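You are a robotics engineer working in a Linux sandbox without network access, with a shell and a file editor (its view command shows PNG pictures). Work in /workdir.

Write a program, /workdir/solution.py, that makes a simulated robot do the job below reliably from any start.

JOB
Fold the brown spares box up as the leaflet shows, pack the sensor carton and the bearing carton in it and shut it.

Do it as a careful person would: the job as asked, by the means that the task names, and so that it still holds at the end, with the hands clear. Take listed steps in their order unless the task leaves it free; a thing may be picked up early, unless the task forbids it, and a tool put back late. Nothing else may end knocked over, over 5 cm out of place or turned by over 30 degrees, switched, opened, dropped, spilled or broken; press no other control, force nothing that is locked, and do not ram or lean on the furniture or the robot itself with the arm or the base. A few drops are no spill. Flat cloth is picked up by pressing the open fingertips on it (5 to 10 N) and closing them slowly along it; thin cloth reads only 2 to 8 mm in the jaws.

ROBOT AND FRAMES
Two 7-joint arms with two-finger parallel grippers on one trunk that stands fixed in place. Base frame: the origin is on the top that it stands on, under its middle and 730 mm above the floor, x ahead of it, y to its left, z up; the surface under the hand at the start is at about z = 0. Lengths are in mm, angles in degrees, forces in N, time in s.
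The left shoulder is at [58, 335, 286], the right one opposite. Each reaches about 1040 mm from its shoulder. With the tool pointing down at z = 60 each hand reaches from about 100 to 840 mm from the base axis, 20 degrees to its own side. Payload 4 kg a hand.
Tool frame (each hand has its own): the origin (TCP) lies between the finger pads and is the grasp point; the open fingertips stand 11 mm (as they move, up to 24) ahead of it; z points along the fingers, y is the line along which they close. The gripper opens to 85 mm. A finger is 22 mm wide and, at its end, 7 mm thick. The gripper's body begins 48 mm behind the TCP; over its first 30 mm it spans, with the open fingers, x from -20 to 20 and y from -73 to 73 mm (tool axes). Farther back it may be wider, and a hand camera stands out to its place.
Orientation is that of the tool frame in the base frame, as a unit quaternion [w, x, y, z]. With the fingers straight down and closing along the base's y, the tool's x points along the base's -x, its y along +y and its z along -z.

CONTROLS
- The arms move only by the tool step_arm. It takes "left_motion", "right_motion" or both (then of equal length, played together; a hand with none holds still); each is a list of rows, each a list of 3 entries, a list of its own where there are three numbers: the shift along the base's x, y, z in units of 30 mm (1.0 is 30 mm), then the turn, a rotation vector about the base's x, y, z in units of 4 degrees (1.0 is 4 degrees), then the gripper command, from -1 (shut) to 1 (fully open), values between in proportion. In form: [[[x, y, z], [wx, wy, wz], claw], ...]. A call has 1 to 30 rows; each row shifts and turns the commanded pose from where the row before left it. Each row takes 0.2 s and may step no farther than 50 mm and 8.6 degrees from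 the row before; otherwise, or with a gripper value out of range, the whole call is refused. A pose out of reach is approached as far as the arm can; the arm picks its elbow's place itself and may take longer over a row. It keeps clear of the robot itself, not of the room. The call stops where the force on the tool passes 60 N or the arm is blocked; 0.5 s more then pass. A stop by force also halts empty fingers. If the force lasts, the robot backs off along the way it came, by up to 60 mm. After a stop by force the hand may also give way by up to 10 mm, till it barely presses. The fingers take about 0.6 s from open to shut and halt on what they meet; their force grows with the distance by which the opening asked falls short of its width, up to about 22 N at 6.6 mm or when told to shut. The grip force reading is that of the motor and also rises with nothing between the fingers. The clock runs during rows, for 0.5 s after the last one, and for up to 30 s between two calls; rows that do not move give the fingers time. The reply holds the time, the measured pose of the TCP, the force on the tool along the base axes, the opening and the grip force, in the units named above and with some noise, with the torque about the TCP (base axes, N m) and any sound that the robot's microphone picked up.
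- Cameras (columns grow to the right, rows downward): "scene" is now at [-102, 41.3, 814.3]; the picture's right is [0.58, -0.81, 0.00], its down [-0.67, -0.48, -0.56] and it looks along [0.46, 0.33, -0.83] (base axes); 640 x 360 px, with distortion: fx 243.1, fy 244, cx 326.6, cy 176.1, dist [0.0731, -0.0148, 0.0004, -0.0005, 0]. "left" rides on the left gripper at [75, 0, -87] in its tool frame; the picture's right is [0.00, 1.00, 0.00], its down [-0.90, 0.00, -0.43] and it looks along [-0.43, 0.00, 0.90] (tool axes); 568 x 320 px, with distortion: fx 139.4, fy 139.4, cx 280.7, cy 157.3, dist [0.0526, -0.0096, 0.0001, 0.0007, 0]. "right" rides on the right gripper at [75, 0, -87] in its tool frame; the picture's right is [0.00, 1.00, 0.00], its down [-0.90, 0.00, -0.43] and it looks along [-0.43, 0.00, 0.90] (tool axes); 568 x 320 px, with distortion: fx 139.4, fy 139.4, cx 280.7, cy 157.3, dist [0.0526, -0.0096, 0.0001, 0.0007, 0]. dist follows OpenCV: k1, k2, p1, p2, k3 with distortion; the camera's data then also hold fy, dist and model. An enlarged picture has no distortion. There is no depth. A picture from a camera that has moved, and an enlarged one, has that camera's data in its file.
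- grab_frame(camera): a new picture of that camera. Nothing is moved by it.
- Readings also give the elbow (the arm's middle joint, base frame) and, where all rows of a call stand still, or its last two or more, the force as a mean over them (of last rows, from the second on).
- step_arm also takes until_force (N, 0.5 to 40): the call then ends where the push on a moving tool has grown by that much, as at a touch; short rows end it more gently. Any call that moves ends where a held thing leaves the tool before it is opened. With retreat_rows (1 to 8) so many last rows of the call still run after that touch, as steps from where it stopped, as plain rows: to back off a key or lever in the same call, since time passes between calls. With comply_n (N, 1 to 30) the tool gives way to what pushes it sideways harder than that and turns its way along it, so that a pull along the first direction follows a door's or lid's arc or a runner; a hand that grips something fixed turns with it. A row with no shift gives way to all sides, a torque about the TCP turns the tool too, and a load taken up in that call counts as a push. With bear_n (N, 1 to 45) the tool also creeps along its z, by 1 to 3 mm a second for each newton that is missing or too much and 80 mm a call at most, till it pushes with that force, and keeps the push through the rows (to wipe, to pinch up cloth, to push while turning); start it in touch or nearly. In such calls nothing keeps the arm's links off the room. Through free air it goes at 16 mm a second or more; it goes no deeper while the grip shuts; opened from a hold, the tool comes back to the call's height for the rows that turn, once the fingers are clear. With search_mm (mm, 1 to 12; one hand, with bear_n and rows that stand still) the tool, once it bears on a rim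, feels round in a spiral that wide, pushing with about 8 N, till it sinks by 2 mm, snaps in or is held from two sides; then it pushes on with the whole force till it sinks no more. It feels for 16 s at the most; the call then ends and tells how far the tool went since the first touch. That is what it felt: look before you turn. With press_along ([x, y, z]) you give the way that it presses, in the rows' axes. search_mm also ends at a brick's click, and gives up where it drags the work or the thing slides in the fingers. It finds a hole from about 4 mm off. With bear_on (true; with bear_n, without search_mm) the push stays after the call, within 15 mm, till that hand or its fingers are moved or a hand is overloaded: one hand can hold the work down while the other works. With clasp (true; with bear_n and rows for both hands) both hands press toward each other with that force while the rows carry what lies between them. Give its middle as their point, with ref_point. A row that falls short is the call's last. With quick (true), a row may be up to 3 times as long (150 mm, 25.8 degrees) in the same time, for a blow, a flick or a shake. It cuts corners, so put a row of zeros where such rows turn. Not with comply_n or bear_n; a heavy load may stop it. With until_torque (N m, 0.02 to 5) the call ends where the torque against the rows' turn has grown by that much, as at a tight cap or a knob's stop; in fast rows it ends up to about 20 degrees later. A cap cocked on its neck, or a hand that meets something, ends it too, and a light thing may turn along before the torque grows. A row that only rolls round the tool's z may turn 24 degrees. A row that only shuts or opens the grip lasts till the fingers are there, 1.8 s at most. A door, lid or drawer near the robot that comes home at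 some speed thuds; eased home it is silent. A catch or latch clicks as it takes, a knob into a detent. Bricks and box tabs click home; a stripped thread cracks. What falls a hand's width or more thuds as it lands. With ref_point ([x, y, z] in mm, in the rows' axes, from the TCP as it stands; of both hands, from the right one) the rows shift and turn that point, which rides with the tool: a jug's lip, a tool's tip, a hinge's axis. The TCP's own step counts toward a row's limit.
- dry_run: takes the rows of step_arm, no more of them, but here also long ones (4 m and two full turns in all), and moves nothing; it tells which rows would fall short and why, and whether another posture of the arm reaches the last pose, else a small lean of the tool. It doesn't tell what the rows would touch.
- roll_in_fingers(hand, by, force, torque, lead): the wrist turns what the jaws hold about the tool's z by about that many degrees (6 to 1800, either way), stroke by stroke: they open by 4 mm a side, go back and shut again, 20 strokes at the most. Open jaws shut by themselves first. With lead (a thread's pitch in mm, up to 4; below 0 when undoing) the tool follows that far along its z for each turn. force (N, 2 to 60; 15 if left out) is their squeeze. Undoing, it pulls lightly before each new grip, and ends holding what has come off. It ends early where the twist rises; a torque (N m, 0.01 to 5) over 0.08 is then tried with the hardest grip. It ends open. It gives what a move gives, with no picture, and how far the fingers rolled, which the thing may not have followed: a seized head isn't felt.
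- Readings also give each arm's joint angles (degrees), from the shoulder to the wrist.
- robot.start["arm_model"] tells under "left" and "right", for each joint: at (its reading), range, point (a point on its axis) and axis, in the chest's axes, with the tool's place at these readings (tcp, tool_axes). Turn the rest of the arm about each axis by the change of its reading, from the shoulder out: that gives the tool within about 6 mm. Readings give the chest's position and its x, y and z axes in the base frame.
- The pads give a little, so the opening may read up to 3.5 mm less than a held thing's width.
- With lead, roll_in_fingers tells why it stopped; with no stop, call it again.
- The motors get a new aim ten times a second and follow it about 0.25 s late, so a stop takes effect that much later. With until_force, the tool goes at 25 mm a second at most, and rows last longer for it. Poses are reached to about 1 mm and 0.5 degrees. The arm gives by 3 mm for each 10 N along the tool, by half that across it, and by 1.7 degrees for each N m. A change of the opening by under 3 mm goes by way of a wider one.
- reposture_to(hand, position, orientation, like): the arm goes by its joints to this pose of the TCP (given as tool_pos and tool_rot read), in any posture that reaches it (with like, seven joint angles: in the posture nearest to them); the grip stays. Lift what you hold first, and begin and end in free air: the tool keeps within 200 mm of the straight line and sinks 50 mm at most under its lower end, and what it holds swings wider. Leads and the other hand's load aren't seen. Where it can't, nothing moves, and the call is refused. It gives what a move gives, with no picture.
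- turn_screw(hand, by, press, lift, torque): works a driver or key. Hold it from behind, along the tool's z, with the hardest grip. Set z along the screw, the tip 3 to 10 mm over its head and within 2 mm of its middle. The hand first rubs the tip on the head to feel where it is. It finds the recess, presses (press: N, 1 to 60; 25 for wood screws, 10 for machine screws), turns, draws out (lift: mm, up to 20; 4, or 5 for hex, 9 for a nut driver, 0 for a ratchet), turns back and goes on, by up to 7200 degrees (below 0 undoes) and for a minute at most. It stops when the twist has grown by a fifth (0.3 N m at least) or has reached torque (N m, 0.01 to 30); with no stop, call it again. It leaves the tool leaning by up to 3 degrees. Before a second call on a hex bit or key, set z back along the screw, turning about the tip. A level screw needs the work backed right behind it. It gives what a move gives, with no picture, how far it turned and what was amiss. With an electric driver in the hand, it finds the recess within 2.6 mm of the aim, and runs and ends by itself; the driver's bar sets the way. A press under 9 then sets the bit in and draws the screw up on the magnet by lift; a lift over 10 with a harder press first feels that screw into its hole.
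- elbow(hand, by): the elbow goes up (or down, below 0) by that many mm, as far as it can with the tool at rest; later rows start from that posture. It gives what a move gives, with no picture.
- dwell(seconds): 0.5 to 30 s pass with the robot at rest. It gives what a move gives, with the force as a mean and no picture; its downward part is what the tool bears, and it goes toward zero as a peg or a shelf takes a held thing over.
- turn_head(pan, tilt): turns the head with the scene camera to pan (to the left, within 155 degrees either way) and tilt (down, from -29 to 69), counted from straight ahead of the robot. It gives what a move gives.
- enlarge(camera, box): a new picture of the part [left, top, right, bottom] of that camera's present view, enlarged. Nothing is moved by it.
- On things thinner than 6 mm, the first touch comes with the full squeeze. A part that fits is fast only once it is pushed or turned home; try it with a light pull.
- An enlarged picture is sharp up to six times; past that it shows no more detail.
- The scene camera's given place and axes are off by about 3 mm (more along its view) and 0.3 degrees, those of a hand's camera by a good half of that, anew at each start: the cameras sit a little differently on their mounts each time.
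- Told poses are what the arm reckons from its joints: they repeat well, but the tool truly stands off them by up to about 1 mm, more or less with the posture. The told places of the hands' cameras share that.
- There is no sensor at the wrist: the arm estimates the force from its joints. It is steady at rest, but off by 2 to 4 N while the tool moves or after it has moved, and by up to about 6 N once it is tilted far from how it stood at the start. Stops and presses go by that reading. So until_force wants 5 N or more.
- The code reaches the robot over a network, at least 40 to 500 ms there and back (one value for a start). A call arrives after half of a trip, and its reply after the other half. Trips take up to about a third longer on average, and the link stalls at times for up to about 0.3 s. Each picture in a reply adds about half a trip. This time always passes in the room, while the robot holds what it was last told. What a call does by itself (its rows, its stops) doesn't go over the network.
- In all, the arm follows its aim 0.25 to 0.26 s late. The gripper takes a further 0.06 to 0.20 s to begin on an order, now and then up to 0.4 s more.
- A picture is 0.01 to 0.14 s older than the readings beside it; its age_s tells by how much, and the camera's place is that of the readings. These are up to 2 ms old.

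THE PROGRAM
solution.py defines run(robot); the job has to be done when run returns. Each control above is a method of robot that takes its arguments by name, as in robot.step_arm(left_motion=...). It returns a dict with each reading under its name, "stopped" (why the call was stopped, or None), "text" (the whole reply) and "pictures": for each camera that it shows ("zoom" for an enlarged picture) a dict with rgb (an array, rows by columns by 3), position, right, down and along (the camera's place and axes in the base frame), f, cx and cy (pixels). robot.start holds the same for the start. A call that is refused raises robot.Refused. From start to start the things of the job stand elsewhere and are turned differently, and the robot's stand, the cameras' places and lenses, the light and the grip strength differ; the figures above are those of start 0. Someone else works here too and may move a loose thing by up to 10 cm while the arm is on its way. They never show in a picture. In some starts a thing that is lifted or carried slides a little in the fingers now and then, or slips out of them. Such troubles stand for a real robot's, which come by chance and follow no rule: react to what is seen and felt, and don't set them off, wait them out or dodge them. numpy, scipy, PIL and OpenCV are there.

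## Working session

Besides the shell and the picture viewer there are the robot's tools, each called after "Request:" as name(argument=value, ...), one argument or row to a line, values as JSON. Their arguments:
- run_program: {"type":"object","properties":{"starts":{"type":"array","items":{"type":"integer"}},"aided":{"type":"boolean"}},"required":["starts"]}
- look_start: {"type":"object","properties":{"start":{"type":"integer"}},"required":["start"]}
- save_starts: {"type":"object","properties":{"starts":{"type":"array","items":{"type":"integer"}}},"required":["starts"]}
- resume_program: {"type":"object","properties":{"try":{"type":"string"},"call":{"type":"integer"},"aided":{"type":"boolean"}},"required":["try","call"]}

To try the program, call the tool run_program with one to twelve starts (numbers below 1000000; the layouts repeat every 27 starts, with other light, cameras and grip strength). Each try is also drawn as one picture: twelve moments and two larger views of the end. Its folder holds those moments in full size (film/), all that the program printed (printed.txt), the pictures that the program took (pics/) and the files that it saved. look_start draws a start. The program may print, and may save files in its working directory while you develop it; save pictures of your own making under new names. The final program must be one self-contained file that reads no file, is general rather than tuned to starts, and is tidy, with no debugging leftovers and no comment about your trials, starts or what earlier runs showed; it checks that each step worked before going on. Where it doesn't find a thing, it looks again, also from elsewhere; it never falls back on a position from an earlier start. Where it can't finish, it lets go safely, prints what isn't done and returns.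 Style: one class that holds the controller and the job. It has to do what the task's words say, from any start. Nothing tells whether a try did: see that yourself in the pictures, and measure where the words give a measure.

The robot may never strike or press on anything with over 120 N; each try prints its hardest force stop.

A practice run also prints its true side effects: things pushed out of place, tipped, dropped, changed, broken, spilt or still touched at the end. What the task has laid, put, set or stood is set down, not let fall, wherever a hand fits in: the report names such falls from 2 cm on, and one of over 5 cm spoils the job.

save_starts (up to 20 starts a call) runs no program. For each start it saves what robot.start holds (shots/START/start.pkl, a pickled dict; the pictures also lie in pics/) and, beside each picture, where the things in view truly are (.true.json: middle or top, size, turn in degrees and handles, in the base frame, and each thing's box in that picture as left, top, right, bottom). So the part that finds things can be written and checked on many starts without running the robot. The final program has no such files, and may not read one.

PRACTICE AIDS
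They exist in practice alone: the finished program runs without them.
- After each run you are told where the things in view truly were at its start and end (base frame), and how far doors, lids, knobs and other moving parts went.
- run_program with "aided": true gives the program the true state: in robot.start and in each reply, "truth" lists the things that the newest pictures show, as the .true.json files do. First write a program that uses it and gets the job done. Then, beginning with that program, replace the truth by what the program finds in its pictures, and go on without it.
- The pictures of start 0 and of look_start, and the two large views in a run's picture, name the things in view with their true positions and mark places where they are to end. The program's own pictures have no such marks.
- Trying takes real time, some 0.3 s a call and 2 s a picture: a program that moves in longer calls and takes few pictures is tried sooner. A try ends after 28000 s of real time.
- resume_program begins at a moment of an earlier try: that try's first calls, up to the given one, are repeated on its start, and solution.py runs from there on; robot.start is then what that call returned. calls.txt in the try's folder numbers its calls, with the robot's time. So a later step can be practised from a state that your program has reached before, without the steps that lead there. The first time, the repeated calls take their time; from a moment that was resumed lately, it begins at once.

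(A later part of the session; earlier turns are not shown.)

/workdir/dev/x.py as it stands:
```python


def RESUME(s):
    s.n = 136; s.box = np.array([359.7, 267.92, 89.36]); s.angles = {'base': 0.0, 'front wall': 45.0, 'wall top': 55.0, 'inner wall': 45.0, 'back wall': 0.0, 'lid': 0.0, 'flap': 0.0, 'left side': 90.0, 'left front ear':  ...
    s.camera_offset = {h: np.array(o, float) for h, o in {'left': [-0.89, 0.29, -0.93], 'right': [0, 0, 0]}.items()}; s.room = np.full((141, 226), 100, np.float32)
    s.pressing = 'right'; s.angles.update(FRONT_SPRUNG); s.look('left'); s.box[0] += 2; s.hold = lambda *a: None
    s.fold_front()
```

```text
truly, at the end (base frame, mm): brown spares box middle [390.0, 259.0, 2.0], turned 106.0 degrees; sensor carton middle [412.0, 266.0, 13.0], turned 106.0 degrees; brown spares box inside top [388.0, 258.0, 3.0], turned 106.0 degrees; bearing carton middle [362.0, 249.0, 13.0], turned 106.0 degrees; brown spares box right lid wing middle [363.0, 333.0, 30.0], turned to 100.8 degrees (shut 90.0, open 0.0); brown spares box right side middle [365.0, 342.0, 25.0], turned to 90.0 degrees (shut 90.0, open 0.0); brown spares box right back ear middle [312.0, 298.0, 25.0], turned to 89.4 degrees (shut 90.0, open 0.0); brown spares box lid middle [383.0, 257.0, 48.0], turned to 93.4 degrees (shut 90.0, open 0.0); brown spares box back wall middle [325.0, 240.0, 25.0], turned to 87.4 degrees (shut 90.0, open 0.0); brown spares box wall top middle [451.0, 277.0, 48.0], turned to 91.5 degrees (shut 90.0, open 0.0); brown spares box lid flap middle [443.0, 274.0, 28.0], turned to 86.2 degrees (shut 90.0, open 0.0); brown spares box inner wall middle [447.0, 276.0, 25.0], turned to 87.6 degrees (shut 90.0, open 0.0); brown spares box front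 wall middle [454.0, 278.0, 25.0], turned to 89.4 degrees (shut 90.0, open 0.0); brown spares box left lid wing middle [408.0, 181.0, 30.0], turned to 96.7 degrees (shut 90.0, open 0.0); brown spares box left side middle [414.0, 175.0, 25.0], turned to 89.5 degrees (shut 90.0, open 0.0); brown spares box left back ear middle [346.0, 183.0, 25.0], turned to 89.4 degrees (shut 90.0, open 0.0)
truly, parts that move: brown spares box right lid wing turns from 90 (shut) to 0 (open) degrees: 0 at the start, 0 to 172 on the way, 100.8 at the end; brown spares box lid flap turns from 90 (shut) to 0 (open) degrees: 0 at the start, 0 to 109.3 on the way, 86.2 at the end; brown spares box lid turns from 90 (shut) to 0 (open) degrees: -0 at the start, -1.7 to 93.4 on the way, 93.4 at the end; brown spares box right back ear turns from 90 (shut) to 0 (open) degrees: 0 at the start, -76.1 to 149.2 on the way, 89.4 at the end; brown spares box back wall turns from 90 (shut) to 0 (open) degrees: -0 at the start, -0.3 to 90.5 on the way, 87.4 at the end; brown spares box left lid wing turns from 90 (shut) to 0 (open) degrees: 0 at the start, 0 to 172 on the way, 96.7 at the end; brown spares box left side turns from 90 (shut) to 0 (open) degrees: 0 at the start, 0 to 159.3 on the way, 89.5 at the end; brown spares box left back ear turns from 90 (shut) to 0 (open) degrees: 0 at the start, -73.8 to 141 on the way, 89.4 at the end
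The box is folded, packed and shut.

start 116: the program ran to its end; ended at 159 s after 96 calls; force stops 2, the hardest at 80 N; side effects: none; picture: runs/060_start116/film.png
truly, at the start (base frame, mm): brown spares box middle [385.0, 344.0, 2.0], turned -173.0 degrees; sensor carton middle [445.0, 574.0, 10.0], turned 24.0 degrees; brown spares box inside top [385.0, 342.0, 3.0], turned -173.0 degrees; bearing carton middle [247.0, 550.0, 10.0], turned 144.0 degrees; brown spares box left front ear middle [483.0, 449.0, 2.0], turned to -0.0 degrees (shut 90.0, open 0.0); brown spares box inner wall middle [367.0, 486.0, 2.0], turned to 0.0 degrees (shut 90.0, open 0.0); brown spares box wall top middle [371.0, 460.0, 2.0], turned to -0.0 degrees (shut 90.0, open 0.0); brown spares box front wall middle [374.0, 433.0, 2.0], turned to -0.0 degrees (shut 90.0, open 0.0); brown spares box left side middle [494.0, 357.0, 2.0], turned to -0.0 degrees (shut 90.0, open 0.0); brown spares box lid flap middle [416.0, 90.0, 2.0], turned to 0.0 degrees (shut 90.0, open 0.0); brown spares box right lid wing middle [308.0, 155.0, 2.0], turned to 0.0 degrees (shut 90.0, open 0.0); brown spares box lid middle [406.0, 170.0, 2.0], turned to -0.0 degrees (shut 90.0, open 0.0); brown spares box left lid wing middle [505.0, 179.0, 2.0], turned to 0.0 degrees (shut 90.0, open 0.0); brown spares box right front ear middle [264.0, 422.0, 2.0], turned to -0.0 degrees (shut 90.0, open 0.0); brown spares box back wall middle [396.0, 254.0, 2.0], turned to -0.0 degrees (shut 90.0, open 0.0); brown spares box left back ear middle [505.0, 268.0, 2.0], turned to 0.0 degrees (shut 90.0, open 0.0)
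truly, at the end (base frame, mm): brown spares box middle [392.0, 158.0, 2.0], turned 89.0 degrees; sensor carton middle [445.0, 574.0, 10.0], turned 24.0 degrees; brown spares box inside top [390.0, 158.0, 3.0], turned 89.0 degrees; bearing carton middle [247.0, 550.0, 10.0], turned 144.0 degrees; brown spares box right side middle [394.0, 266.0, 10.0], turned to 20.6 degrees (shut 90.0, open 0.0); brown spares box right back ear middle [305.0, 268.0, 10.0], turned to 0.5 degrees (shut 90.0, open 0.0); brown spares box right front ear middle [487.0, 264.0, 10.0], turned to 0.1 degrees (shut 90.0, open 0.0); brown spares box front wall middle [482.0, 156.0, 2.0], turned to 0.2 degrees (shut 90.0, open 0.0); brown spares box back wall middle [302.0, 159.0, 2.0], turned to 0.0 degrees (shut 90.0, open 0.0); brown spares box wall top middle [509.0, 155.0, 2.0], turned to 0.6 degrees (shut 90.0, open 0.0); brown spares box inner wall middle [536.0, 155.0, 2.0], turned to -0.0 degrees (shut 90.0, open 0.0); brown spares box left side middle [390.0, 47.0, 2.0], turned to 1.1 degrees (shut 90.0, open 0.0); brown spares box lid middle [217.0, 161.0, 2.0], turned to -0.0 degrees (shut 90.0, open 0.0); brown spares box right lid wing middle [216.0, 261.0, 2.0], turned to 0.5 degrees (shut 90.0, open 0.0); brown spares box left back ear middle [300.0, 49.0, 2.0], turned to 0.3 degrees (shut 90.0, open 0.0); brown spares box left front ear middle [482.0, 46.0, 2.0], turned to 0.2 degrees (shut 90.0, open 0.0)
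truly, parts that move: brown spares box left front ear turns from 90 (shut) to 0 (open) degrees: -0 at the start, -0 to 0.2 on the way, 0.2 at the end; brown spares box inner wall turns from 90 (shut) to 0 (open) degrees: 0 at the start, 0 to 0 on the way, -0 at the end; brown spares box wall top turns from 90 (shut) to 0 (open) degrees: -0 at the start, -0 to 0.6 on the way, 0.6 at the end; brown spares box front wall turns from 90 (shut) to 0 (open) degrees: -0 at the start, -0 to 0.2 on the way, 0.2 at the end; brown spares box left side turns from 90 (shut) to 0 (open) degrees: -0 at the start, -0 to 1.2 on the way, 1.1 at the end; brown spares box lid flap turns from 90 (shut) to 0 (open) degrees: 0 at the start, 0 to 0 on the way, -0 at the end; brown spares box right lid wing turns from 90 (shut) to 0 (open) degrees: 0 at the start, 0 to 0.5 on the way, 0.5 at the end; brown spares box lid turns from 90 (shut) to 0 (open) degrees: -0 at the start, -0.1 to 0.1 on the way, -0 at the end
Stopped: the left hand could not get to its place. Not done: fold the sides up, fold the front ears in, roll the front wall in, fold the back ears in, crease the wings and the flap, raise the back wall, pack the sensor carton, pack the bearing carton, shut the lid.

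start 117: the program ran to its end; ended at 711 s after 338 calls; force stops 0; side effects: none; picture: runs/060_start117/film.png
truly, at the start (base frame, mm): brown spares box middle [336.0, 346.0, 2.0], turned 84.0 degrees; sensor carton middle [391.0, 533.0, 10.0], turned 100.0 degrees; brown spares box inside top [335.0, 346.0, 3.0], turned 84.0 degrees; bearing carton middle [199.0, 516.0, 10.0], turned 44.0 degrees; brown spares box left front ear middle [416.0, 226.0, 2.0], turned to -0.0 degrees (shut 90.0, open 0.0); brown spares box right front ear middle [441.0, 445.0, 2.0], turned to -0.0 degrees (shut 90.0, open 0.0); brown spares box left side middle [324.0, 237.0, 2.0], turned to 0.0 degrees (shut 90.0, open 0.0); brown spares box right side middle [349.0, 456.0, 2.0], turned to 0.0 degrees (shut 90.0, open 0.0); brown spares box right back ear middle [260.0, 466.0, 2.0], turned to 0.0 degrees (shut 90.0, open 0.0); brown spares box left back ear middle [235.0, 247.0, 2.0], turned to 0.0 degrees (shut 90.0, open 0.0); orange t-shirt middle [265.0, -202.0, 13.0], its own corners (two of the hem, then the upper outer ends) [[434.0, -36.0, 16.0], [442.0, -377.0, 8.0], [223.0, -330.0, 1.0], [125.0, -14.0, 5.0]], the middle of its top edge [162.0, -294.0, 2.0], 55% lying open; brown spares box front wall middle [426.0, 336.0, 2.0], turned to -0.0 degrees (shut 90.0, open 0.0); blue plug middle [199.0, 685.0, 6.0], turned -90.0 degrees; brown spares box wall top middle [453.0, 333.0, 2.0], turned to -0.0 degrees (shut 90.0, open 0.0); brown spares box inner wall middle [479.0, 330.0, 2.0], turned to -0.0 degrees (shut 90.0, open 0.0); brown spares box right lid wing middle [171.0, 465.0, 2.0], turned to 0.0 degrees (shut 90.0, open 0.0)
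truly, at the end (base frame, mm): brown spares box middle [394.0, 258.0, 2.0], turned 105.0 degrees; sensor carton middle [417.0, 262.0, 13.0], turned 104.0 degrees; brown spares box inside top [392.0, 258.0, 3.0], turned 105.0 degrees; bearing carton middle [368.0, 251.0, 13.0], turned 103.0 degrees; brown spares box right lid wing middle [369.0, 333.0, 30.0], turned to 101.1 degrees (shut 90.0, open 0.0); brown spares box right side middle [372.0, 342.0, 25.0], turned to 90.6 degrees (shut 90.0, open 0.0); brown spares box right back ear middle [317.0, 300.0, 25.0], turned to 89.4 degrees (shut 90.0, open 0.0); brown spares box lid middle [387.0, 257.0, 48.0], turned to 93.4 degrees (shut 90.0, open 0.0); brown spares box back wall middle [328.0, 241.0, 25.0], turned to 87.4 degrees (shut 90.0, open 0.0); brown spares box wall top middle [455.0, 275.0, 49.0], turned to 85.8 degrees (shut 90.0, open 0.0); brown spares box lid flap middle [447.0, 272.0, 28.0], turned to 86.3 degrees (shut 90.0, open 0.0); brown spares box inner wall middle [452.0, 274.0, 26.0], turned to 93.3 degrees (shut 90.0, open 0.0); brown spares box front wall middle [458.0, 275.0, 25.0], turned to 89.4 degrees (shut 90.0, open 0.0); brown spares box left lid wing middle [410.0, 180.0, 30.0], turned to 96.1 degrees (shut 90.0, open 0.0); brown spares box left side middle [416.0, 175.0, 25.0], turned to 89.6 degrees (shut 90.0, open 0.0); brown spares box left back ear middle [348.0, 184.0, 25.0], turned to 89.4 degrees (shut 90.0, open 0.0)
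truly, parts that move: brown spares box left front ear turns from 90 (shut) to 0 (open) degrees: -0 at the start, -73.8 to 142.8 on the way, 89.6 at the end; brown spares box right front ear turns from 90 (shut) to 0 (open) degrees: -0 at the start, -74.8 to 139.2 on the way, 89.6 at the end; brown spares box left side turns from 90 (shut) to 0 (open) degrees: 0 at the start, 0 to 159.3 on the way, 89.6 at the end; brown spares box right side turns from 90 (shut) to 0 (open) degrees: 0 at the start, 0 to 159.7 on the way, 90.6 at the end; brown spares box right back ear turns from 90 (shut) to 0 (open) degrees: 0 at the start, -74.8 to 152.3 on the way, 89.4 at the end; brown spares box left back ear turns from 90 (shut) to 0 (open) degrees: 0 at the start, -73.8 to 145.4 on the way, 89.4 at the end; brown spares box front wall turns from 90 (shut) to 0 (open) degrees: -0 at the start, -0 to 90.7 on the way, 89.4 at the end; brown spares box wall top turns from 90 (shut) to 0 (open) degrees: -0 at the start, -0.7 to 98.7 on the way, 85.8 at the end
The box is folded, packed and shut.

start 118: the program ran to its end; ended at 662 s after 364 calls; force stops 0; side effects: none; picture: runs/060_start118/film.png
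truly, at the start (base frame, mm): brown spares box middle [248.0, 264.0, 2.0], turned 63.0 degrees; sensor carton middle [341.0, 461.0, 10.0], turned 177.0 degrees; brown spares box inside top [247.0, 264.0, 3.0], turned 63.0 degrees; bearing carton middle [217.0, 521.0, 10.0], turned -130.0 degrees; brown spares box right front ear middle [381.0, 319.0, 2.0], turned to -0.0 degrees (shut 90.0, open 0.0); brown spares box right side middle [299.0, 361.0, 2.0], turned to 0.0 degrees (shut 90.0, open 0.0); brown spares box left front ear middle [279.0, 123.0, 2.0], turned to -0.0 degrees (shut 90.0, open 0.0); brown spares box right back ear middle [219.0, 402.0, 2.0], turned to 0.0 degrees (shut 90.0, open 0.0); brown spares box inner wall middle [376.0, 197.0, 2.0], turned to 0.0 degrees (shut 90.0, open 0.0); brown spares box wall top middle [352.0, 210.0, 2.0], turned to -0.0 degrees (shut 90.0, open 0.0); brown spares box front wall middle [328.0, 222.0, 2.0], turned to -0.0 degrees (shut 90.0, open 0.0); brown spares box left side middle [197.0, 166.0, 2.0], turned to 0.0 degrees (shut 90.0, open 0.0); orange t-shirt middle [265.0, -202.0, 13.0], its own corners (two of the hem, then the upper outer ends) [[434.0, -37.0, 16.0], [442.0, -377.0, 8.0], [223.0, -330.0, 1.0], [125.0, -14.0, 5.0]], the middle of its top edge [162.0, -294.0, 2.0], 55% lying open; brown spares box right lid wing middle [136.0, 434.0, 2.0], turned to 0.0 degrees (shut 90.0, open 0.0); blue plug middle [199.0, 685.0, 6.0], turned -90.0 degrees; brown spares box back wall middle [168.0, 305.0, 2.0], turned to -0.0 degrees (shut 90.0, open 0.0)
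truly, at the end (base frame, mm): brown spares box middle [389.0, 258.0, 2.0], turned 106.0 degrees; sensor carton middle [410.0, 264.0, 13.0], turned 105.0 degrees; brown spares box inside top [387.0, 258.0, 3.0], turned 106.0 degrees; bearing carton middle [364.0, 252.0, 13.0], turned -75.0 degrees; brown spares box right lid wing middle [363.0, 333.0, 31.0], turned to 100.6 degrees (shut 90.0, open 0.0); brown spares box right side middle [365.0, 341.0, 25.0], turned to 90.4 degrees (shut 90.0, open 0.0); brown spares box right back ear middle [311.0, 298.0, 25.0], turned to 89.4 degrees (shut 90.0, open 0.0); brown spares box lid middle [382.0, 256.0, 48.0], turned to 92.7 degrees (shut 90.0, open 0.0); brown spares box back wall middle [324.0, 239.0, 25.0], turned to 87.3 degrees (shut 90.0, open 0.0); brown spares box wall top middle [450.0, 276.0, 49.0], turned to 89.4 degrees (shut 90.0, open 0.0); brown spares box lid flap middle [442.0, 273.0, 29.0], turned to 86.9 degrees (shut 90.0, open 0.0); brown spares box inner wall middle [446.0, 275.0, 25.0], turned to 89.8 degrees (shut 90.0, open 0.0); brown spares box front wall middle [453.0, 277.0, 25.0], turned to 89.4 degrees (shut 90.0, open 0.0); brown spares box left lid wing middle [407.0, 180.0, 31.0], turned to 96.6 degrees (shut 90.0, open 0.0); brown spares box left side middle [413.0, 175.0, 25.0], turned to 89.2 degrees (shut 90.0, open 0.0); brown spares box left back ear middle [344.0, 182.0, 25.0], turned to 89.4 degrees (shut 90.0, open 0.0)
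truly, parts that move: brown spares box right front ear turns from 90 (shut) to 0 (open) degrees: -0 at the start, -76 to 140.5 on the way, 89.6 at the end; brown spares box right side turns from 90 (shut) to 0 (open) degrees: 0 at the start, -0.1 to 160 on the way, 90.4 at the end; brown spares box left front ear turns from 90 (shut) to 0 (open) degrees: -0 at the start, -74.8 to 145.2 on the way, 89.6 at the end; brown spares box right back ear turns from 90 (shut) to 0 (open) degrees: 0 at the start, -76 to 151.8 on the way, 89.4 at the end; brown spares box inner wall turns from 90 (shut) to 0 (open) degrees: 0 at the start, -1.8 to 109.2 on the way, 89.8 at the end; brown spares box wall top turns from 90 (shut) to 0 (open) degrees: -0 at the start, -1.5 to 98.7 on the way, 89.4 at the end; brown spares box front wall turns from 90 (shut) to 0 (open) degrees: -0 at the start, -0 to 90.6 on the way, 89.4 at the end; brown spares box left side turns from 90 (shut) to 0 (open) degrees: 0 at the start, 0 to 159.7 on the way, 89.2 at the end
The box is folded, packed and shut.

start 119: the program ran to its end; ended at 707 s after 342 calls; force stops 0; side effects: none; picture: runs/060_start119/film.png
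truly, at the start (base frame, mm): brown spares box middle [320.0, 315.0, 2.0], turned 85.0 degrees; sensor carton middle [229.0, 518.0, 10.0], turned 53.0 degrees; brown spares box inside top [319.0, 315.0, 3.0], turned 85.0 degrees; bearing carton middle [396.0, 543.0, 10.0], turned 164.0 degrees; brown spares box left front ear middle [402.0, 197.0, 2.0], turned to -0.0 degrees (shut 90.0, open 0.0); brown spares box left side middle [310.0, 205.0, 2.0], turned to 0.0 degrees (shut 90.0, open 0.0); brown spares box right front ear middle [422.0, 416.0, 2.0], turned to -0.0 degrees (shut 90.0, open 0.0); brown spares box right side middle [330.0, 424.0, 2.0], turned to 0.0 degrees (shut 90.0, open 0.0); brown spares box left back ear middle [221.0, 213.0, 2.0], turned to 0.0 degrees (shut 90.0, open 0.0); brown spares box front wall middle [410.0, 306.0, 2.0], turned to -0.0 degrees (shut 90.0, open 0.0); brown spares box wall top middle [437.0, 304.0, 2.0], turned to -0.0 degrees (shut 90.0, open 0.0); brown spares box inner wall middle [463.0, 302.0, 2.0], turned to -0.0 degrees (shut 90.0, open 0.0); brown spares box right back ear middle [241.0, 432.0, 2.0], turned to 0.0 degrees (shut 90.0, open 0.0); orange t-shirt middle [265.0, -202.0, 13.0], its own corners (two of the hem, then the upper outer ends) [[434.0, -36.0, 16.0], [442.0, -377.0, 8.0], [223.0, -330.0, 1.0], [125.0, -14.0, 5.0]], the middle of its top edge [162.0, -294.0, 2.0], 55% lying open; brown spares box back wall middle [230.0, 323.0, 2.0], turned to -0.0 degrees (shut 90.0, open 0.0); brown spares box left lid wing middle [134.0, 232.0, 2.0], turned to 0.0 degrees (shut 90.0, open 0.0)
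truly, at the end (base frame, mm): brown spares box middle [391.0, 257.0, 2.0], turned 106.0 degrees; sensor carton middle [417.0, 266.0, 13.0], turned 105.0 degrees; brown spares box inside top [390.0, 257.0, 3.0], turned 106.0 degrees; bearing carton middle [363.0, 249.0, 13.0], turned 105.0 degrees; brown spares box right lid wing middle [366.0, 331.0, 30.0], turned to 101.2 degrees (shut 90.0, open 0.0); brown spares box right side middle [368.0, 340.0, 25.0], turned to 90.2 degrees (shut 90.0, open 0.0); brown spares box right back ear middle [314.0, 297.0, 25.0], turned to 89.4 degrees (shut 90.0, open 0.0); brown spares box lid middle [385.0, 255.0, 48.0], turned to 93.5 degrees (shut 90.0, open 0.0); brown spares box back wall middle [326.0, 238.0, 25.0], turned to 87.4 degrees (shut 90.0, open 0.0); brown spares box wall top middle [453.0, 274.0, 49.0], turned to 85.8 degrees (shut 90.0, open 0.0); brown spares box lid flap middle [445.0, 272.0, 27.0], turned to 86.2 degrees (shut 90.0, open 0.0); brown spares box inner wall middle [449.0, 273.0, 26.0], turned to 93.3 degrees (shut 90.0, open 0.0); brown spares box front wall middle [456.0, 275.0, 25.0], turned to 89.4 degrees (shut 90.0, open 0.0); brown spares box left lid wing middle [409.0, 179.0, 30.0], turned to 97.3 degrees (shut 90.0, open 0.0); brown spares box left side middle [415.0, 174.0, 25.0], turned to 89.4 degrees (shut 90.0, open 0.0); brown spares box left back ear middle [347.0, 182.0, 25.0], turned to 89.5 degrees (shut 90.0, open 0.0)
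truly, parts that move: brown spares box left front ear turns from 90 (shut) to 0 (open) degrees: -0 at the start, -73.9 to 143.3 on the way, 89.6 at the end; brown spares box left side turns from 90 (shut) to 0 (open) degrees: 0 at the start, 0 to 159.4 on the way, 89.4 at the end; brown spares box right front ear turns from 90 (shut) to 0 (open) degrees: -0 at the start, -75.4 to 143 on the way, 89.6 at the end; brown spares box right side turns from 90 (shut) to 0 (open) degrees: 0 at the start, 0 to 159.8 on the way, 90.2 at the end; brown spares box left back ear turns from 90 (shut) to 0 (open) degrees: 0 at the start, -73.9 to 142.4 on the way, 89.5 at the end; brown spares box front wall turns from 90 (shut) to 0 (open) degrees: -0 at the start, -0 to 90.6 on the way, 89.4 at the end; brown spares box wall top turns from 90 (shut) to 0 (open) degrees: -0 at the start, -0.5 to 98.5 on the way, 85.8 at the end; brown spares box inner wall turns from 90 (shut) to 0 (open) degrees: -0 at the start, -0.5 to 109.1 on the way, 93.3 at the end
The box is folded, packed and shut.

start 120: the program ran to its end; ended at 647 s after 356 calls; force stops 0; side effects: none; picture: runs/060_start120/film.png
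truly, at the start (base frame, mm): brown spares box middle [245.0, 293.0, 2.0], turned 53.0 degrees; sensor carton middle [373.0, 486.0, 10.0], turned -22.0 degrees; brown spares box inside top [244.0, 294.0, 3.0], turned 53.0 degrees; bearing carton middle [224.0, 504.0, 10.0], turned 115.0 degrees; brown spares box left front ear middle [253.0, 149.0, 2.0], turned to -0.0 degrees (shut 90.0, open 0.0); blue plug middle [199.0, 685.0, 6.0], turned -90.0 degrees; brown spares box inner wall middle [360.0, 206.0, 2.0], turned to 0.0 degrees (shut 90.0, open 0.0); brown spares box wall top middle [339.0, 222.0, 2.0], turned to -0.0 degrees (shut 90.0, open 0.0); brown spares box right back ear middle [240.0, 434.0, 2.0], turned to 0.0 degrees (shut 90.0, open 0.0); brown spares box right side middle [312.0, 380.0, 2.0], turned to 0.0 degrees (shut 90.0, open 0.0); brown spares box front wall middle [317.0, 238.0, 2.0], turned to -0.0 degrees (shut 90.0, open 0.0); orange t-shirt middle [265.0, -202.0, 13.0], its own corners (two of the hem, then the upper outer ends) [[434.0, -37.0, 16.0], [442.0, -377.0, 8.0], [223.0, -330.0, 1.0], [125.0, -14.0, 5.0]], the middle of its top edge [162.0, -294.0, 2.0], 55% lying open; yellow plug middle [154.0, 695.0, 6.0], turned -90.0 degrees; brown spares box right front ear middle [386.0, 324.0, 2.0], turned to -0.0 degrees (shut 90.0, open 0.0); brown spares box right lid wing middle [164.0, 480.0, 2.0], turned to 0.0 degrees (shut 90.0, open 0.0); brown spares box left side middle [179.0, 205.0, 2.0], turned to 0.0 degrees (shut 90.0, open 0.0)
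truly, at the end (base frame, mm): brown spares box middle [393.0, 258.0, 2.0], turned 106.0 degrees; sensor carton middle [417.0, 263.0, 13.0], turned -75.0 degrees; brown spares box inside top [391.0, 257.0, 3.0], turned 106.0 degrees; bearing carton middle [366.0, 249.0, 13.0], turned 105.0 degrees; brown spares box right lid wing middle [368.0, 332.0, 31.0], turned to 100.8 degrees (shut 90.0, open 0.0); brown spares box right side middle [370.0, 341.0, 25.0], turned to 90.4 degrees (shut 90.0, open 0.0); brown spares box right back ear middle [316.0, 298.0, 25.0], turned to 89.4 degrees (shut 90.0, open 0.0); brown spares box lid middle [386.0, 256.0, 48.0], turned to 93.3 degrees (shut 90.0, open 0.0); brown spares box back wall middle [328.0, 239.0, 25.0], turned to 87.4 degrees (shut 90.0, open 0.0); brown spares box wall top middle [454.0, 275.0, 49.0], turned to 86.4 degrees (shut 90.0, open 0.0); brown spares box lid flap middle [446.0, 272.0, 28.0], turned to 86.4 degrees (shut 90.0, open 0.0); brown spares box inner wall middle [450.0, 274.0, 26.0], turned to 92.7 degrees (shut 90.0, open 0.0); brown spares box front wall middle [457.0, 276.0, 25.0], turned to 89.4 degrees (shut 90.0, open 0.0); brown spares box left lid wing middle [410.0, 179.0, 30.0], turned to 96.1 degrees (shut 90.0, open 0.0); brown spares box left side middle [416.0, 174.0, 25.0], turned to 89.3 degrees (shut 90.0, open 0.0); brown spares box left back ear middle [348.0, 183.0, 25.0], turned to 89.4 degrees (shut 90.0, open 0.0)
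truly, parts that move: brown spares box left front ear turns from 90 (shut) to 0 (open) degrees: -0 at the start, -73.7 to 146.9 on the way, 89.6 at the end; brown spares box inner wall turns from 90 (shut) to 0 (open) degrees: 0 at the start, -0.3 to 110.4 on the way, 92.7 at the end; brown spares box wall top turns from 90 (shut) to 0 (open) degrees: -0 at the start, -0.3 to 98.7 on the way, 86.4 at the end; brown spares box right back ear turns from 90 (shut) to 0 (open) degrees: 0 at the start, -76.6 to 149.9 on the way, 89.4 at the end; brown spares box right side turns from 90 (shut) to 0 (open) degrees: 0 at the start, 0 to 160.2 on the way, 90.4 at the end; brown spares box front wall turns from 90 (shut) to 0 (open) degrees: -0 at the start, -0.1 to 90.8 on the way, 89.4 at the end; brown spares box right front ear turns from 90 (shut) to 0 (open) degrees: -0 at the start, -76.6 to 137.6 on the way, 89.6 at the end; brown spares box right lid wing turns from 90 (shut) to 0 (open) degrees: 0 at the start, 0 to 172 on the way, 100.8 at the end
The box is folded, packed and shut.

start 133: the program ran to its end; ended at 624 s after 353 calls; force stops 0; side effects: none; picture: runs/060_start133/film.png
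truly, at the start (base frame, mm): brown spares box middle [233.0, 223.0, 2.0], turned 139.0 degrees; sensor carton middle [359.0, 444.0, 10.0], turned 22.0 degrees; brown spares box inside top [232.0, 222.0, 3.0], turned 139.0 degrees; bearing carton middle [361.0, 539.0, 10.0], turned -98.0 degrees; brown spares box left side middle [316.0, 151.0, 2.0], turned to -0.0 degrees (shut 90.0, open 0.0); brown spares box left back ear middle [258.0, 83.0, 2.0], turned to -0.0 degrees (shut 90.0, open 0.0); brown spares box left front ear middle [377.0, 221.0, 2.0], turned to -0.0 degrees (shut 90.0, open 0.0); brown spares box left lid wing middle [192.0, 23.0, 3.0], turned to 0.0 degrees (shut 90.0, open 0.0); brown spares box back wall middle [174.0, 155.0, 2.0], turned to 0.4 degrees (shut 90.0, open 0.0); brown spares box front wall middle [292.0, 292.0, 2.0], turned to -0.0 degrees (shut 90.0, open 0.0); brown spares box lid middle [119.0, 90.0, 3.0], turned to 0.3 degrees (shut 90.0, open 0.0); orange t-shirt middle [265.0, -202.0, 13.0], its own corners (two of the hem, then the upper outer ends) [[434.0, -37.0, 15.0], [442.0, -377.0, 8.0], [223.0, -330.0, 1.0], [125.0, -13.0, 7.0]], the middle of its top edge [162.0, -294.0, 2.0], 55% lying open; brown spares box wall top middle [309.0, 312.0, 2.0], turned to 0.0 degrees (shut 90.0, open 0.0); blue plug middle [199.0, 685.0, 6.0], turned -90.0 degrees; brown spares box inner wall middle [327.0, 332.0, 2.0], turned to 0.0 degrees (shut 90.0, open 0.0); brown spares box lid flap middle [66.0, 29.0, 4.0], turned to -0.0 degrees (shut 90.0, open 0.0)
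truly, at the end (base frame, mm): brown spares box middle [384.0, 256.0, 2.0], turned 105.0 degrees; sensor carton middle [408.0, 261.0, 13.0], turned 104.0 degrees; brown spares box inside top [383.0, 256.0, 3.0], turned 105.0 degrees; bearing carton middle [358.0, 247.0, 13.0], turned -75.0 degrees; brown spares box right lid wing middle [359.0, 331.0, 31.0], turned to 100.5 degrees (shut 90.0, open 0.0); brown spares box right side middle [361.0, 339.0, 25.0], turned to 90.3 degrees (shut 90.0, open 0.0); brown spares box right back ear middle [307.0, 297.0, 25.0], turned to 89.4 degrees (shut 90.0, open 0.0); brown spares box lid middle [378.0, 254.0, 48.0], turned to 92.9 degrees (shut 90.0, open 0.0); brown spares box back wall middle [319.0, 238.0, 25.0], turned to 87.4 degrees (shut 90.0, open 0.0); brown spares box wall top middle [446.0, 273.0, 49.0], turned to 90.0 degrees (shut 90.0, open 0.0); brown spares box lid flap middle [438.0, 271.0, 29.0], turned to 86.7 degrees (shut 90.0, open 0.0); brown spares box inner wall middle [442.0, 272.0, 25.0], turned to 89.1 degrees (shut 90.0, open 0.0); brown spares box front wall middle [449.0, 274.0, 25.0], turned to 89.4 degrees (shut 90.0, open 0.0); brown spares box left lid wing middle [402.0, 178.0, 31.0], turned to 96.3 degrees (shut 90.0, open 0.0); brown spares box left side middle [408.0, 172.0, 25.0], turned to 89.3 degrees (shut 90.0, open 0.0); brown spares box left back ear middle [339.0, 181.0, 25.0], turned to 89.4 degrees (shut 90.0, open 0.0)
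truly, parts that move: brown spares box left side turns from 90 (shut) to 0 (open) degrees: -0 at the start, -0 to 159.3 on the way, 89.3 at the end; brown spares box left back ear turns from 90 (shut) to 0 (open) degrees: -0 at the start, -73.5 to 139.8 on the way, 89.4 at the end; brown spares box left front ear turns from 90 (shut) to 0 (open) degrees: -0 at the start, -73.6 to 145.8 on the way, 89.6 at the end; brown spares box left lid wing turns from 90 (shut) to 0 (open) degrees: 0 at the start, 0 to 172 on the way, 96.3 at the end; brown spares box back wall turns from 90 (shut) to 0 (open) degrees: 0.4 at the start, -0.2 to 90.5 on the way, 87.4 at the end; brown spares box front wall turns from 90 (shut) to 0 (open) degrees: -0 at the start, -0.1 to 90.6 on the way, 89.4 at the end; brown spares box lid turns from 90 (shut) to 0 (open) degrees: 0.3 at the start, -0.3 to 92.9 on the way, 92.9 at the end; brown spares box wall top turns from 90 (shut) to 0 (open) degrees: 0 at the start, -1 to 98.5 on the way, 90 at the end
The box is folded, packed and shut.
```

View /workdir/runs/060_start116/film.png

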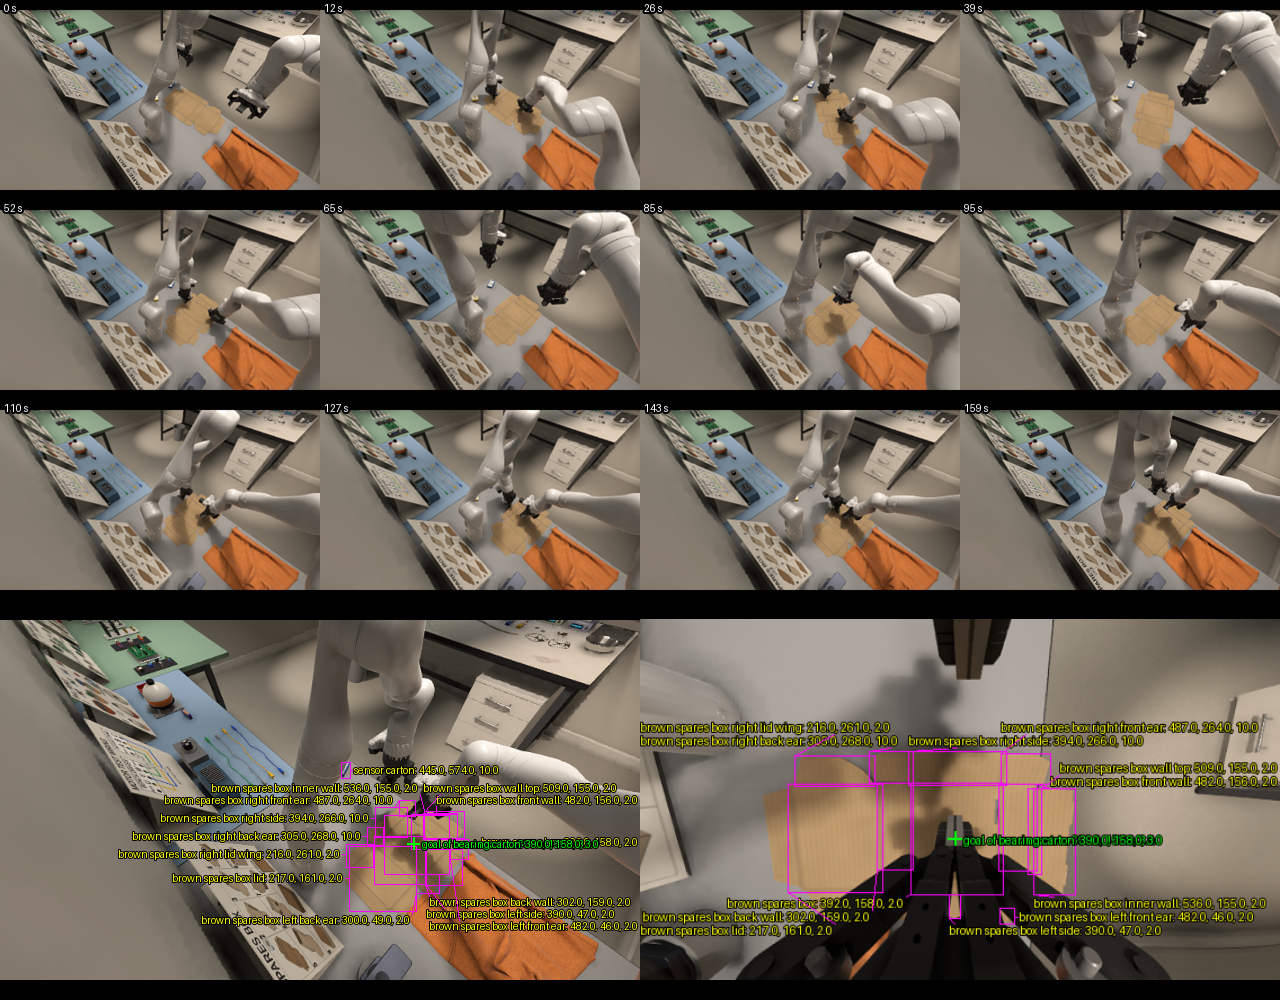

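```bash
cd /workdir; sed -n 48,100p runs/060_start116/calls.txt | tr '\n' ';'; ls runs/060_start116/pics | grep png | tr '\n' ' '; ls runs/060_start116/film; cat dev/mkresume.py; cat dev/hooks.py
```

```text
48 71.1 s step_arm;49 71.1 s grab_frame;50 74.1 s step_arm;51 74.2 s grab_frame;52 77.2 s step_arm;53 77.2 s grab_frame;54 79.3 s step_arm;55 79.4 s grab_frame;56 81.7 s step_arm;57 84.7 s step_arm;58 84.7 s grab_frame;59 89.9 s step_arm;60 90.0 s grab_frame;61 93.0 s step_arm;62 93.0 s grab_frame;63 95.0 s step_arm;64 95.1 s grab_frame;65 97.5 s step_arm;66 97.5 s grab_frame;67 99.4 s step_arm;68 100.6 s step_arm;69 101.3 s step_arm;70 101.4 s grab_frame;71 102.9 s step_arm;72 105.0 s step_arm;73 109.6 s step_arm;74 111.2 s dwell;75 112.1 s step_arm;76 112.8 s step_arm;77 113.8 s step_arm;78 118.8 s step_arm;79 121.3 s step_arm;80 126.9 s dwell;81 128.5 s step_arm;82 129.8 s step_arm;83 131.4 s step_arm;84 131.4 s grab_frame;85 134.4 s step_arm;86 135.2 s step_arm;87 140.1 s step_arm;88 142.7 s step_arm;89 148.2 s dwell;90 149.8 s step_arm;91 151.1 s step_arm;92 152.7 s step_arm;93 152.8 s grab_frame;94 155.0 s step_arm;95 157.3 s step_arm;96 158.9 s step_arm;000_left.png 000_right.png 000_scene.png 003_left.png 004_right.png 005_zoom.png 012_left.png 013_right.png 014_zoom.png 020_left.png 021_right.png 022_zoom.png 029_left.png 030_right.png 031_zoom.png 037_left.png 038_right.png 039_zoom.png 045_left.png 046_right.png 047_zoom.png 054_left.png 055_right.png 056_zoom.png 060_left.png 062_left.png 065_left.png 067_left.png 071_right.png 074_right.png 076_right.png 079_right.png 081_left.png 086_left.png 103_left.png 115_left.png 00_0s.png
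01_12s.png
02_26s.png
03_39s.png
04_52s.png
05_65s.png
06_85s.png
07_95s.png
08_110s.png
09_127s.png
10_143s.png
11_159s.png
"""mkresume.py RUN CALL 'body' -> dev/x.py with the program's state at that call"""
import sys,pickle,re,numpy as np
run,call,body=sys.argv[1],int(sys.argv[2]),sys.argv[3]
P=[p for p in pickle.load(open(f'/workdir/runs/{run}/pics.pkl','rb')) if p['n']>call] or pickle.load(open(f'/workdir/runs/{run}/pics.pkl','rb'))[-1:]
off={h:next((p['offset'].round(2).tolist() for p in P if p['camera']==h),[0,0,0]) for h in ('left','right')}
edge=re.search(r'table edge ([\d.]+)',open(f'/workdir/runs/{run}/log.txt').read())[1]
open('/workdir/dev/x.py','w').write(f'''

def RESUME(s):
    s.n = {call}; s.box = np.array({P[0]['box'].round(2).tolist()}); s.angles = { {k:float(v) for k,v in P[0]['angles'].items()} }; s.table_edge = {edge}
    s.camera_offset = {{h: np.array(o, float) for h, o in {off}.items()}}; s.room = np.full((141, 226), 100, np.float32)
'''+''.join('    '+l+'\n' for l in body.strip().split('\n')))


# ---------------------------------------------------------------- development only
import pickle, traceback
np.set_printoptions(precision=1, suppress=True, linewidth=200)
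RESCUE = False
TRUE = {n: 'brown spares box ' + n.replace('left', 'R_').replace('right', 'left').replace('R_', 'right').replace('wing', 'lid wing').replace('flap', 'lid flap') for n in PANELS if n != 'base' and 'tab' not in n}
ABBR = lambda n: ''.join(w[0] for w in n.split()).upper() if ' ' in n else n[:3].upper()


class Dev(BoxPacker):
    def __init__(self, robot):
        self.T = {}; self.file = open('log.txt', 'w', buffering=1); self.pics = []; self.n = 0; self.records = []; self.depth = 0
        super().__init__(robot); self.note(robot.start)

    def note(self, reply):
        for t in reply.get('truth') or []:
            old = self.T.get(t['name']); self.T[t['name']] = t
            if old and t['name'] in ('brown spares box', *CARTONS) and np.linalg.norm(np.subtract(t['centre'], old['centre'])) > 12 and not self.carrying:
                self.log('   moved', t['name'], old['centre'], t['centre'], [f.name for f in traceback.extract_stack() if f.name in vars(BoxPacker)][1:3])

    def log(self, *a):
        print(f"{self.n:4d} {self.reading['time_s']:4.0f}s", *a, file=self.file)

    def call(self, control, **kw):
        r = super().call(control, **kw); self.n += 1; self.note(r)
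        extra = [l[:170] for l in r['text'].split('\n') if not l.startswith(('left_', 'right_', 'chest', 'head pan', 'time_s', 'left joints', 'right joints', 'stops so'))]
        if extra and control in ('step_arm', 'elbow'): self.log('   >>', extra)
        if control == 'reposture_to': self.log('   REPOSTURE', self.records[-2]['left_joint angles'], r['left_joint angles'], extra)
        if 'left_elbow' in r: self.records.append(dict(n=self.n, box=None if self.box is None else np.array(self.box), text=extra, state=' '.join(f'{self.T[TRUE[k]]["now"]:.0f}' for k in FRONT_ROLLED if TRUE[k] in self.T), true=self.truepose(), stack=[f.name for f in traceback.extract_stack() if f.name in vars(BoxPacker)],
                                                     **{k: r[k] for k in r if k.startswith(('left_', 'right_'))}))
        if control in ('grab_frame', 'enlarge'):
            self.pics.append(dict(n=self.n, control=control, camera=kw['camera'], picture={k: (cv2.imencode('.png', v)[1] if k == 'rgb' else v) for k, v in list(r['pictures'].values())[0].items()},
                                  box=None if self.box is None else np.array(self.box), angles=dict(self.angles), true=self.truepose(), trueangles=self.trueangles(), offset=self.camera_offset[kw['camera']].copy(),
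                                  cartons={c: self.T.get(c) for c in CARTONS}, stack=[f.name for f in traceback.extract_stack() if f.name in vars(BoxPacker)]))
        return r

    def truepose(self):
        b = self.T.get('brown spares box')
        if not b: return None
        P, Q = [(0, 0)], [b['centre'][:2]]
        for n, p in (('left side', (86.3, 0)), ('right side', (-86.3, 0)), ('front wall', (0, -66.5)), ('back wall', (0, 66.5))):
            if TRUE[n] in self.T: P.append(p); Q.append(self.T[TRUE[n]]['pivot'][:2])
        P, Q = np.pad(np.array(P, float), ((0, 0), (0, 1))), np.array(Q); x0 = np.array([*b['centre'][:2], b['yaw']])
        ok = np.linalg.norm(place(x0, P)[:, :2] - Q, axis=1) < 2.2
        return least_squares(lambda x: np.r_[(place(x, P[ok])[:, :2] - Q[ok]).ravel(), x[2] - b['yaw']], x0).x

    def trueangles(self): return {n: self.T[t]['now'] for n, t in TRUE.items() if t in self.T}

    def err(self, pose):
        t = self.truepose()
        return np.array([*unplace(t, np.array([*pose[:2], 0]))[:2], wrap(pose[2] - t[2])]) if t is not None else np.zeros(3)

    def state(self):
        t = self.truepose()
        return '' if t is None else ' '.join(f'{ABBR(n)}={a:.0f}' for n, a in self.trueangles().items() if abs(a) > 1.5) + f" @{t} t{self.T['brown spares box']['tilt']}"

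    def fit(self, views, guesses=({},)):
        before = dict(self.angles); r = super().fit(views, guesses); self.pics[-1]['guesses'] = guesses
        chosen = {ABBR(n): a for n, a in self.angles.items() if a != before[n]}
        self.log('   fit', self.pics[-1]['camera'], 'FAILED' if not r else f'err {self.err(r.pose)} share {r.share:.2f}', chosen or '', '|', self.state())
        if RESCUE and self.T:
            true = self.trueangles(); keys = set().union(*guesses)
            best = min(({**before, **g} for g in guesses), key=lambda a: sum(abs(a[k] - true.get(k, a[k])) for k in keys))
            if not r and np.linalg.norm(self.err(self.box)) > 15: return r
            if not r or best != self.angles or np.linalg.norm(self.err(r.pose)) > 4.5:
                self.log('   RESCUE', {ABBR(k): best[k] for k in keys}); t = self.truepose(); t[2] = self.box[2] + wrap(t[2] - self.box[2])
                self.box, self.angles = t, best
                return SimpleNamespace(pose=t, angles={**best, **true})
        return r

    def survey(self):
        super().survey(); self.log('   table edge', self.table_edge, 'cartons err', [(self.cartons[c][:2] - self.T[c]['centre'][:2]) if c in self.cartons and c in self.T else c in self.cartons for c in CARTONS],
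            'shirt', [q[:2] for q in self.T.get('orange t-shirt', {'corners': []})['corners']])

    def locate(self, name):
        try: pose = super().locate(name)
        except RuntimeError:
            if not (RESCUE and self.T): raise
            self.log('   RESCUE carton'); t = self.T[name]; return np.array([*t['centre'][:2], t['yaw']])
        t = self.T.get(name)
        if t: self.log('   carton', name, 'err', pose[:2] - t['centre'][:2], f"{(pose[2] - t['yaw'] + 90) % 180 - 90:.1f}", 'true', t['centre'], t['tilt'], 'in box', unplace(self.truepose(), np.array(t['centre'])))
        return pose


def _wrap(name):
    method = getattr(Dev, name)
    def wrapped(self, *a, **k):
        short = [x if isinstance(x, (str, int)) else '.' for x in a]
        r = method(self, *a, **k)
        self.log(name, *short, '->', r, ' '.join(f"{h[0]}:F{np.array(self.reading[h + '_force'])} w{self.width(h)}" for h in HANDS), '|', self.state())
        return r
    setattr(Dev, name, wrapped)


for _n in 'best_place is_shut draw_out drag calibrate hold pinch slide_to bite sweep fold fold_ear square_side roll_front lock_front lift_lid raise_back_wall pick put lower_lid tuck_flap shut'.split(): _wrap(_n)


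def run(robot):
    job = Dev(robot)
    try:
        (globals().get('RESUME') or Dev.run)(job)
    except Exception:
        print(traceback.format_exc()[-900:]); job.log(traceback.format_exc())
    finally:
        job.log('offsets', job.camera_offset); print('END', job.reading['time_s'], job.state())
        pickle.dump(job.pics, open('pics.pkl', 'wb')); pickle.dump(job.records, open('arms.pkl', 'wb'))
```

```bash
cd /workdir && python3 -c "
import cv2,numpy as np
r='runs/060_start116/'
ims=[cv2.resize(cv2.imread(r+'pics/'+f+'.png'),(710,400)) for f in ('081_left','086_left','103_left','115_left')]
a=cv2.imread(r+'film/08_110s.png'); print(a.shape)
h,w=a.shape[:2]
f=[cv2.resize(cv2.imread(r+'film/'+n)[int(h*.3):int(h*.8),int(w*.42):int(w*.92)],(710,400)) for n in ('08_110s.png','09_127s.png')]
cv2.imwrite('pics/g.png',np.vstack([np.hstack(ims[:2]),np.hstack(f),np.hstack(ims[2:])]))
"
```

```text
(400, 640, 3)
```

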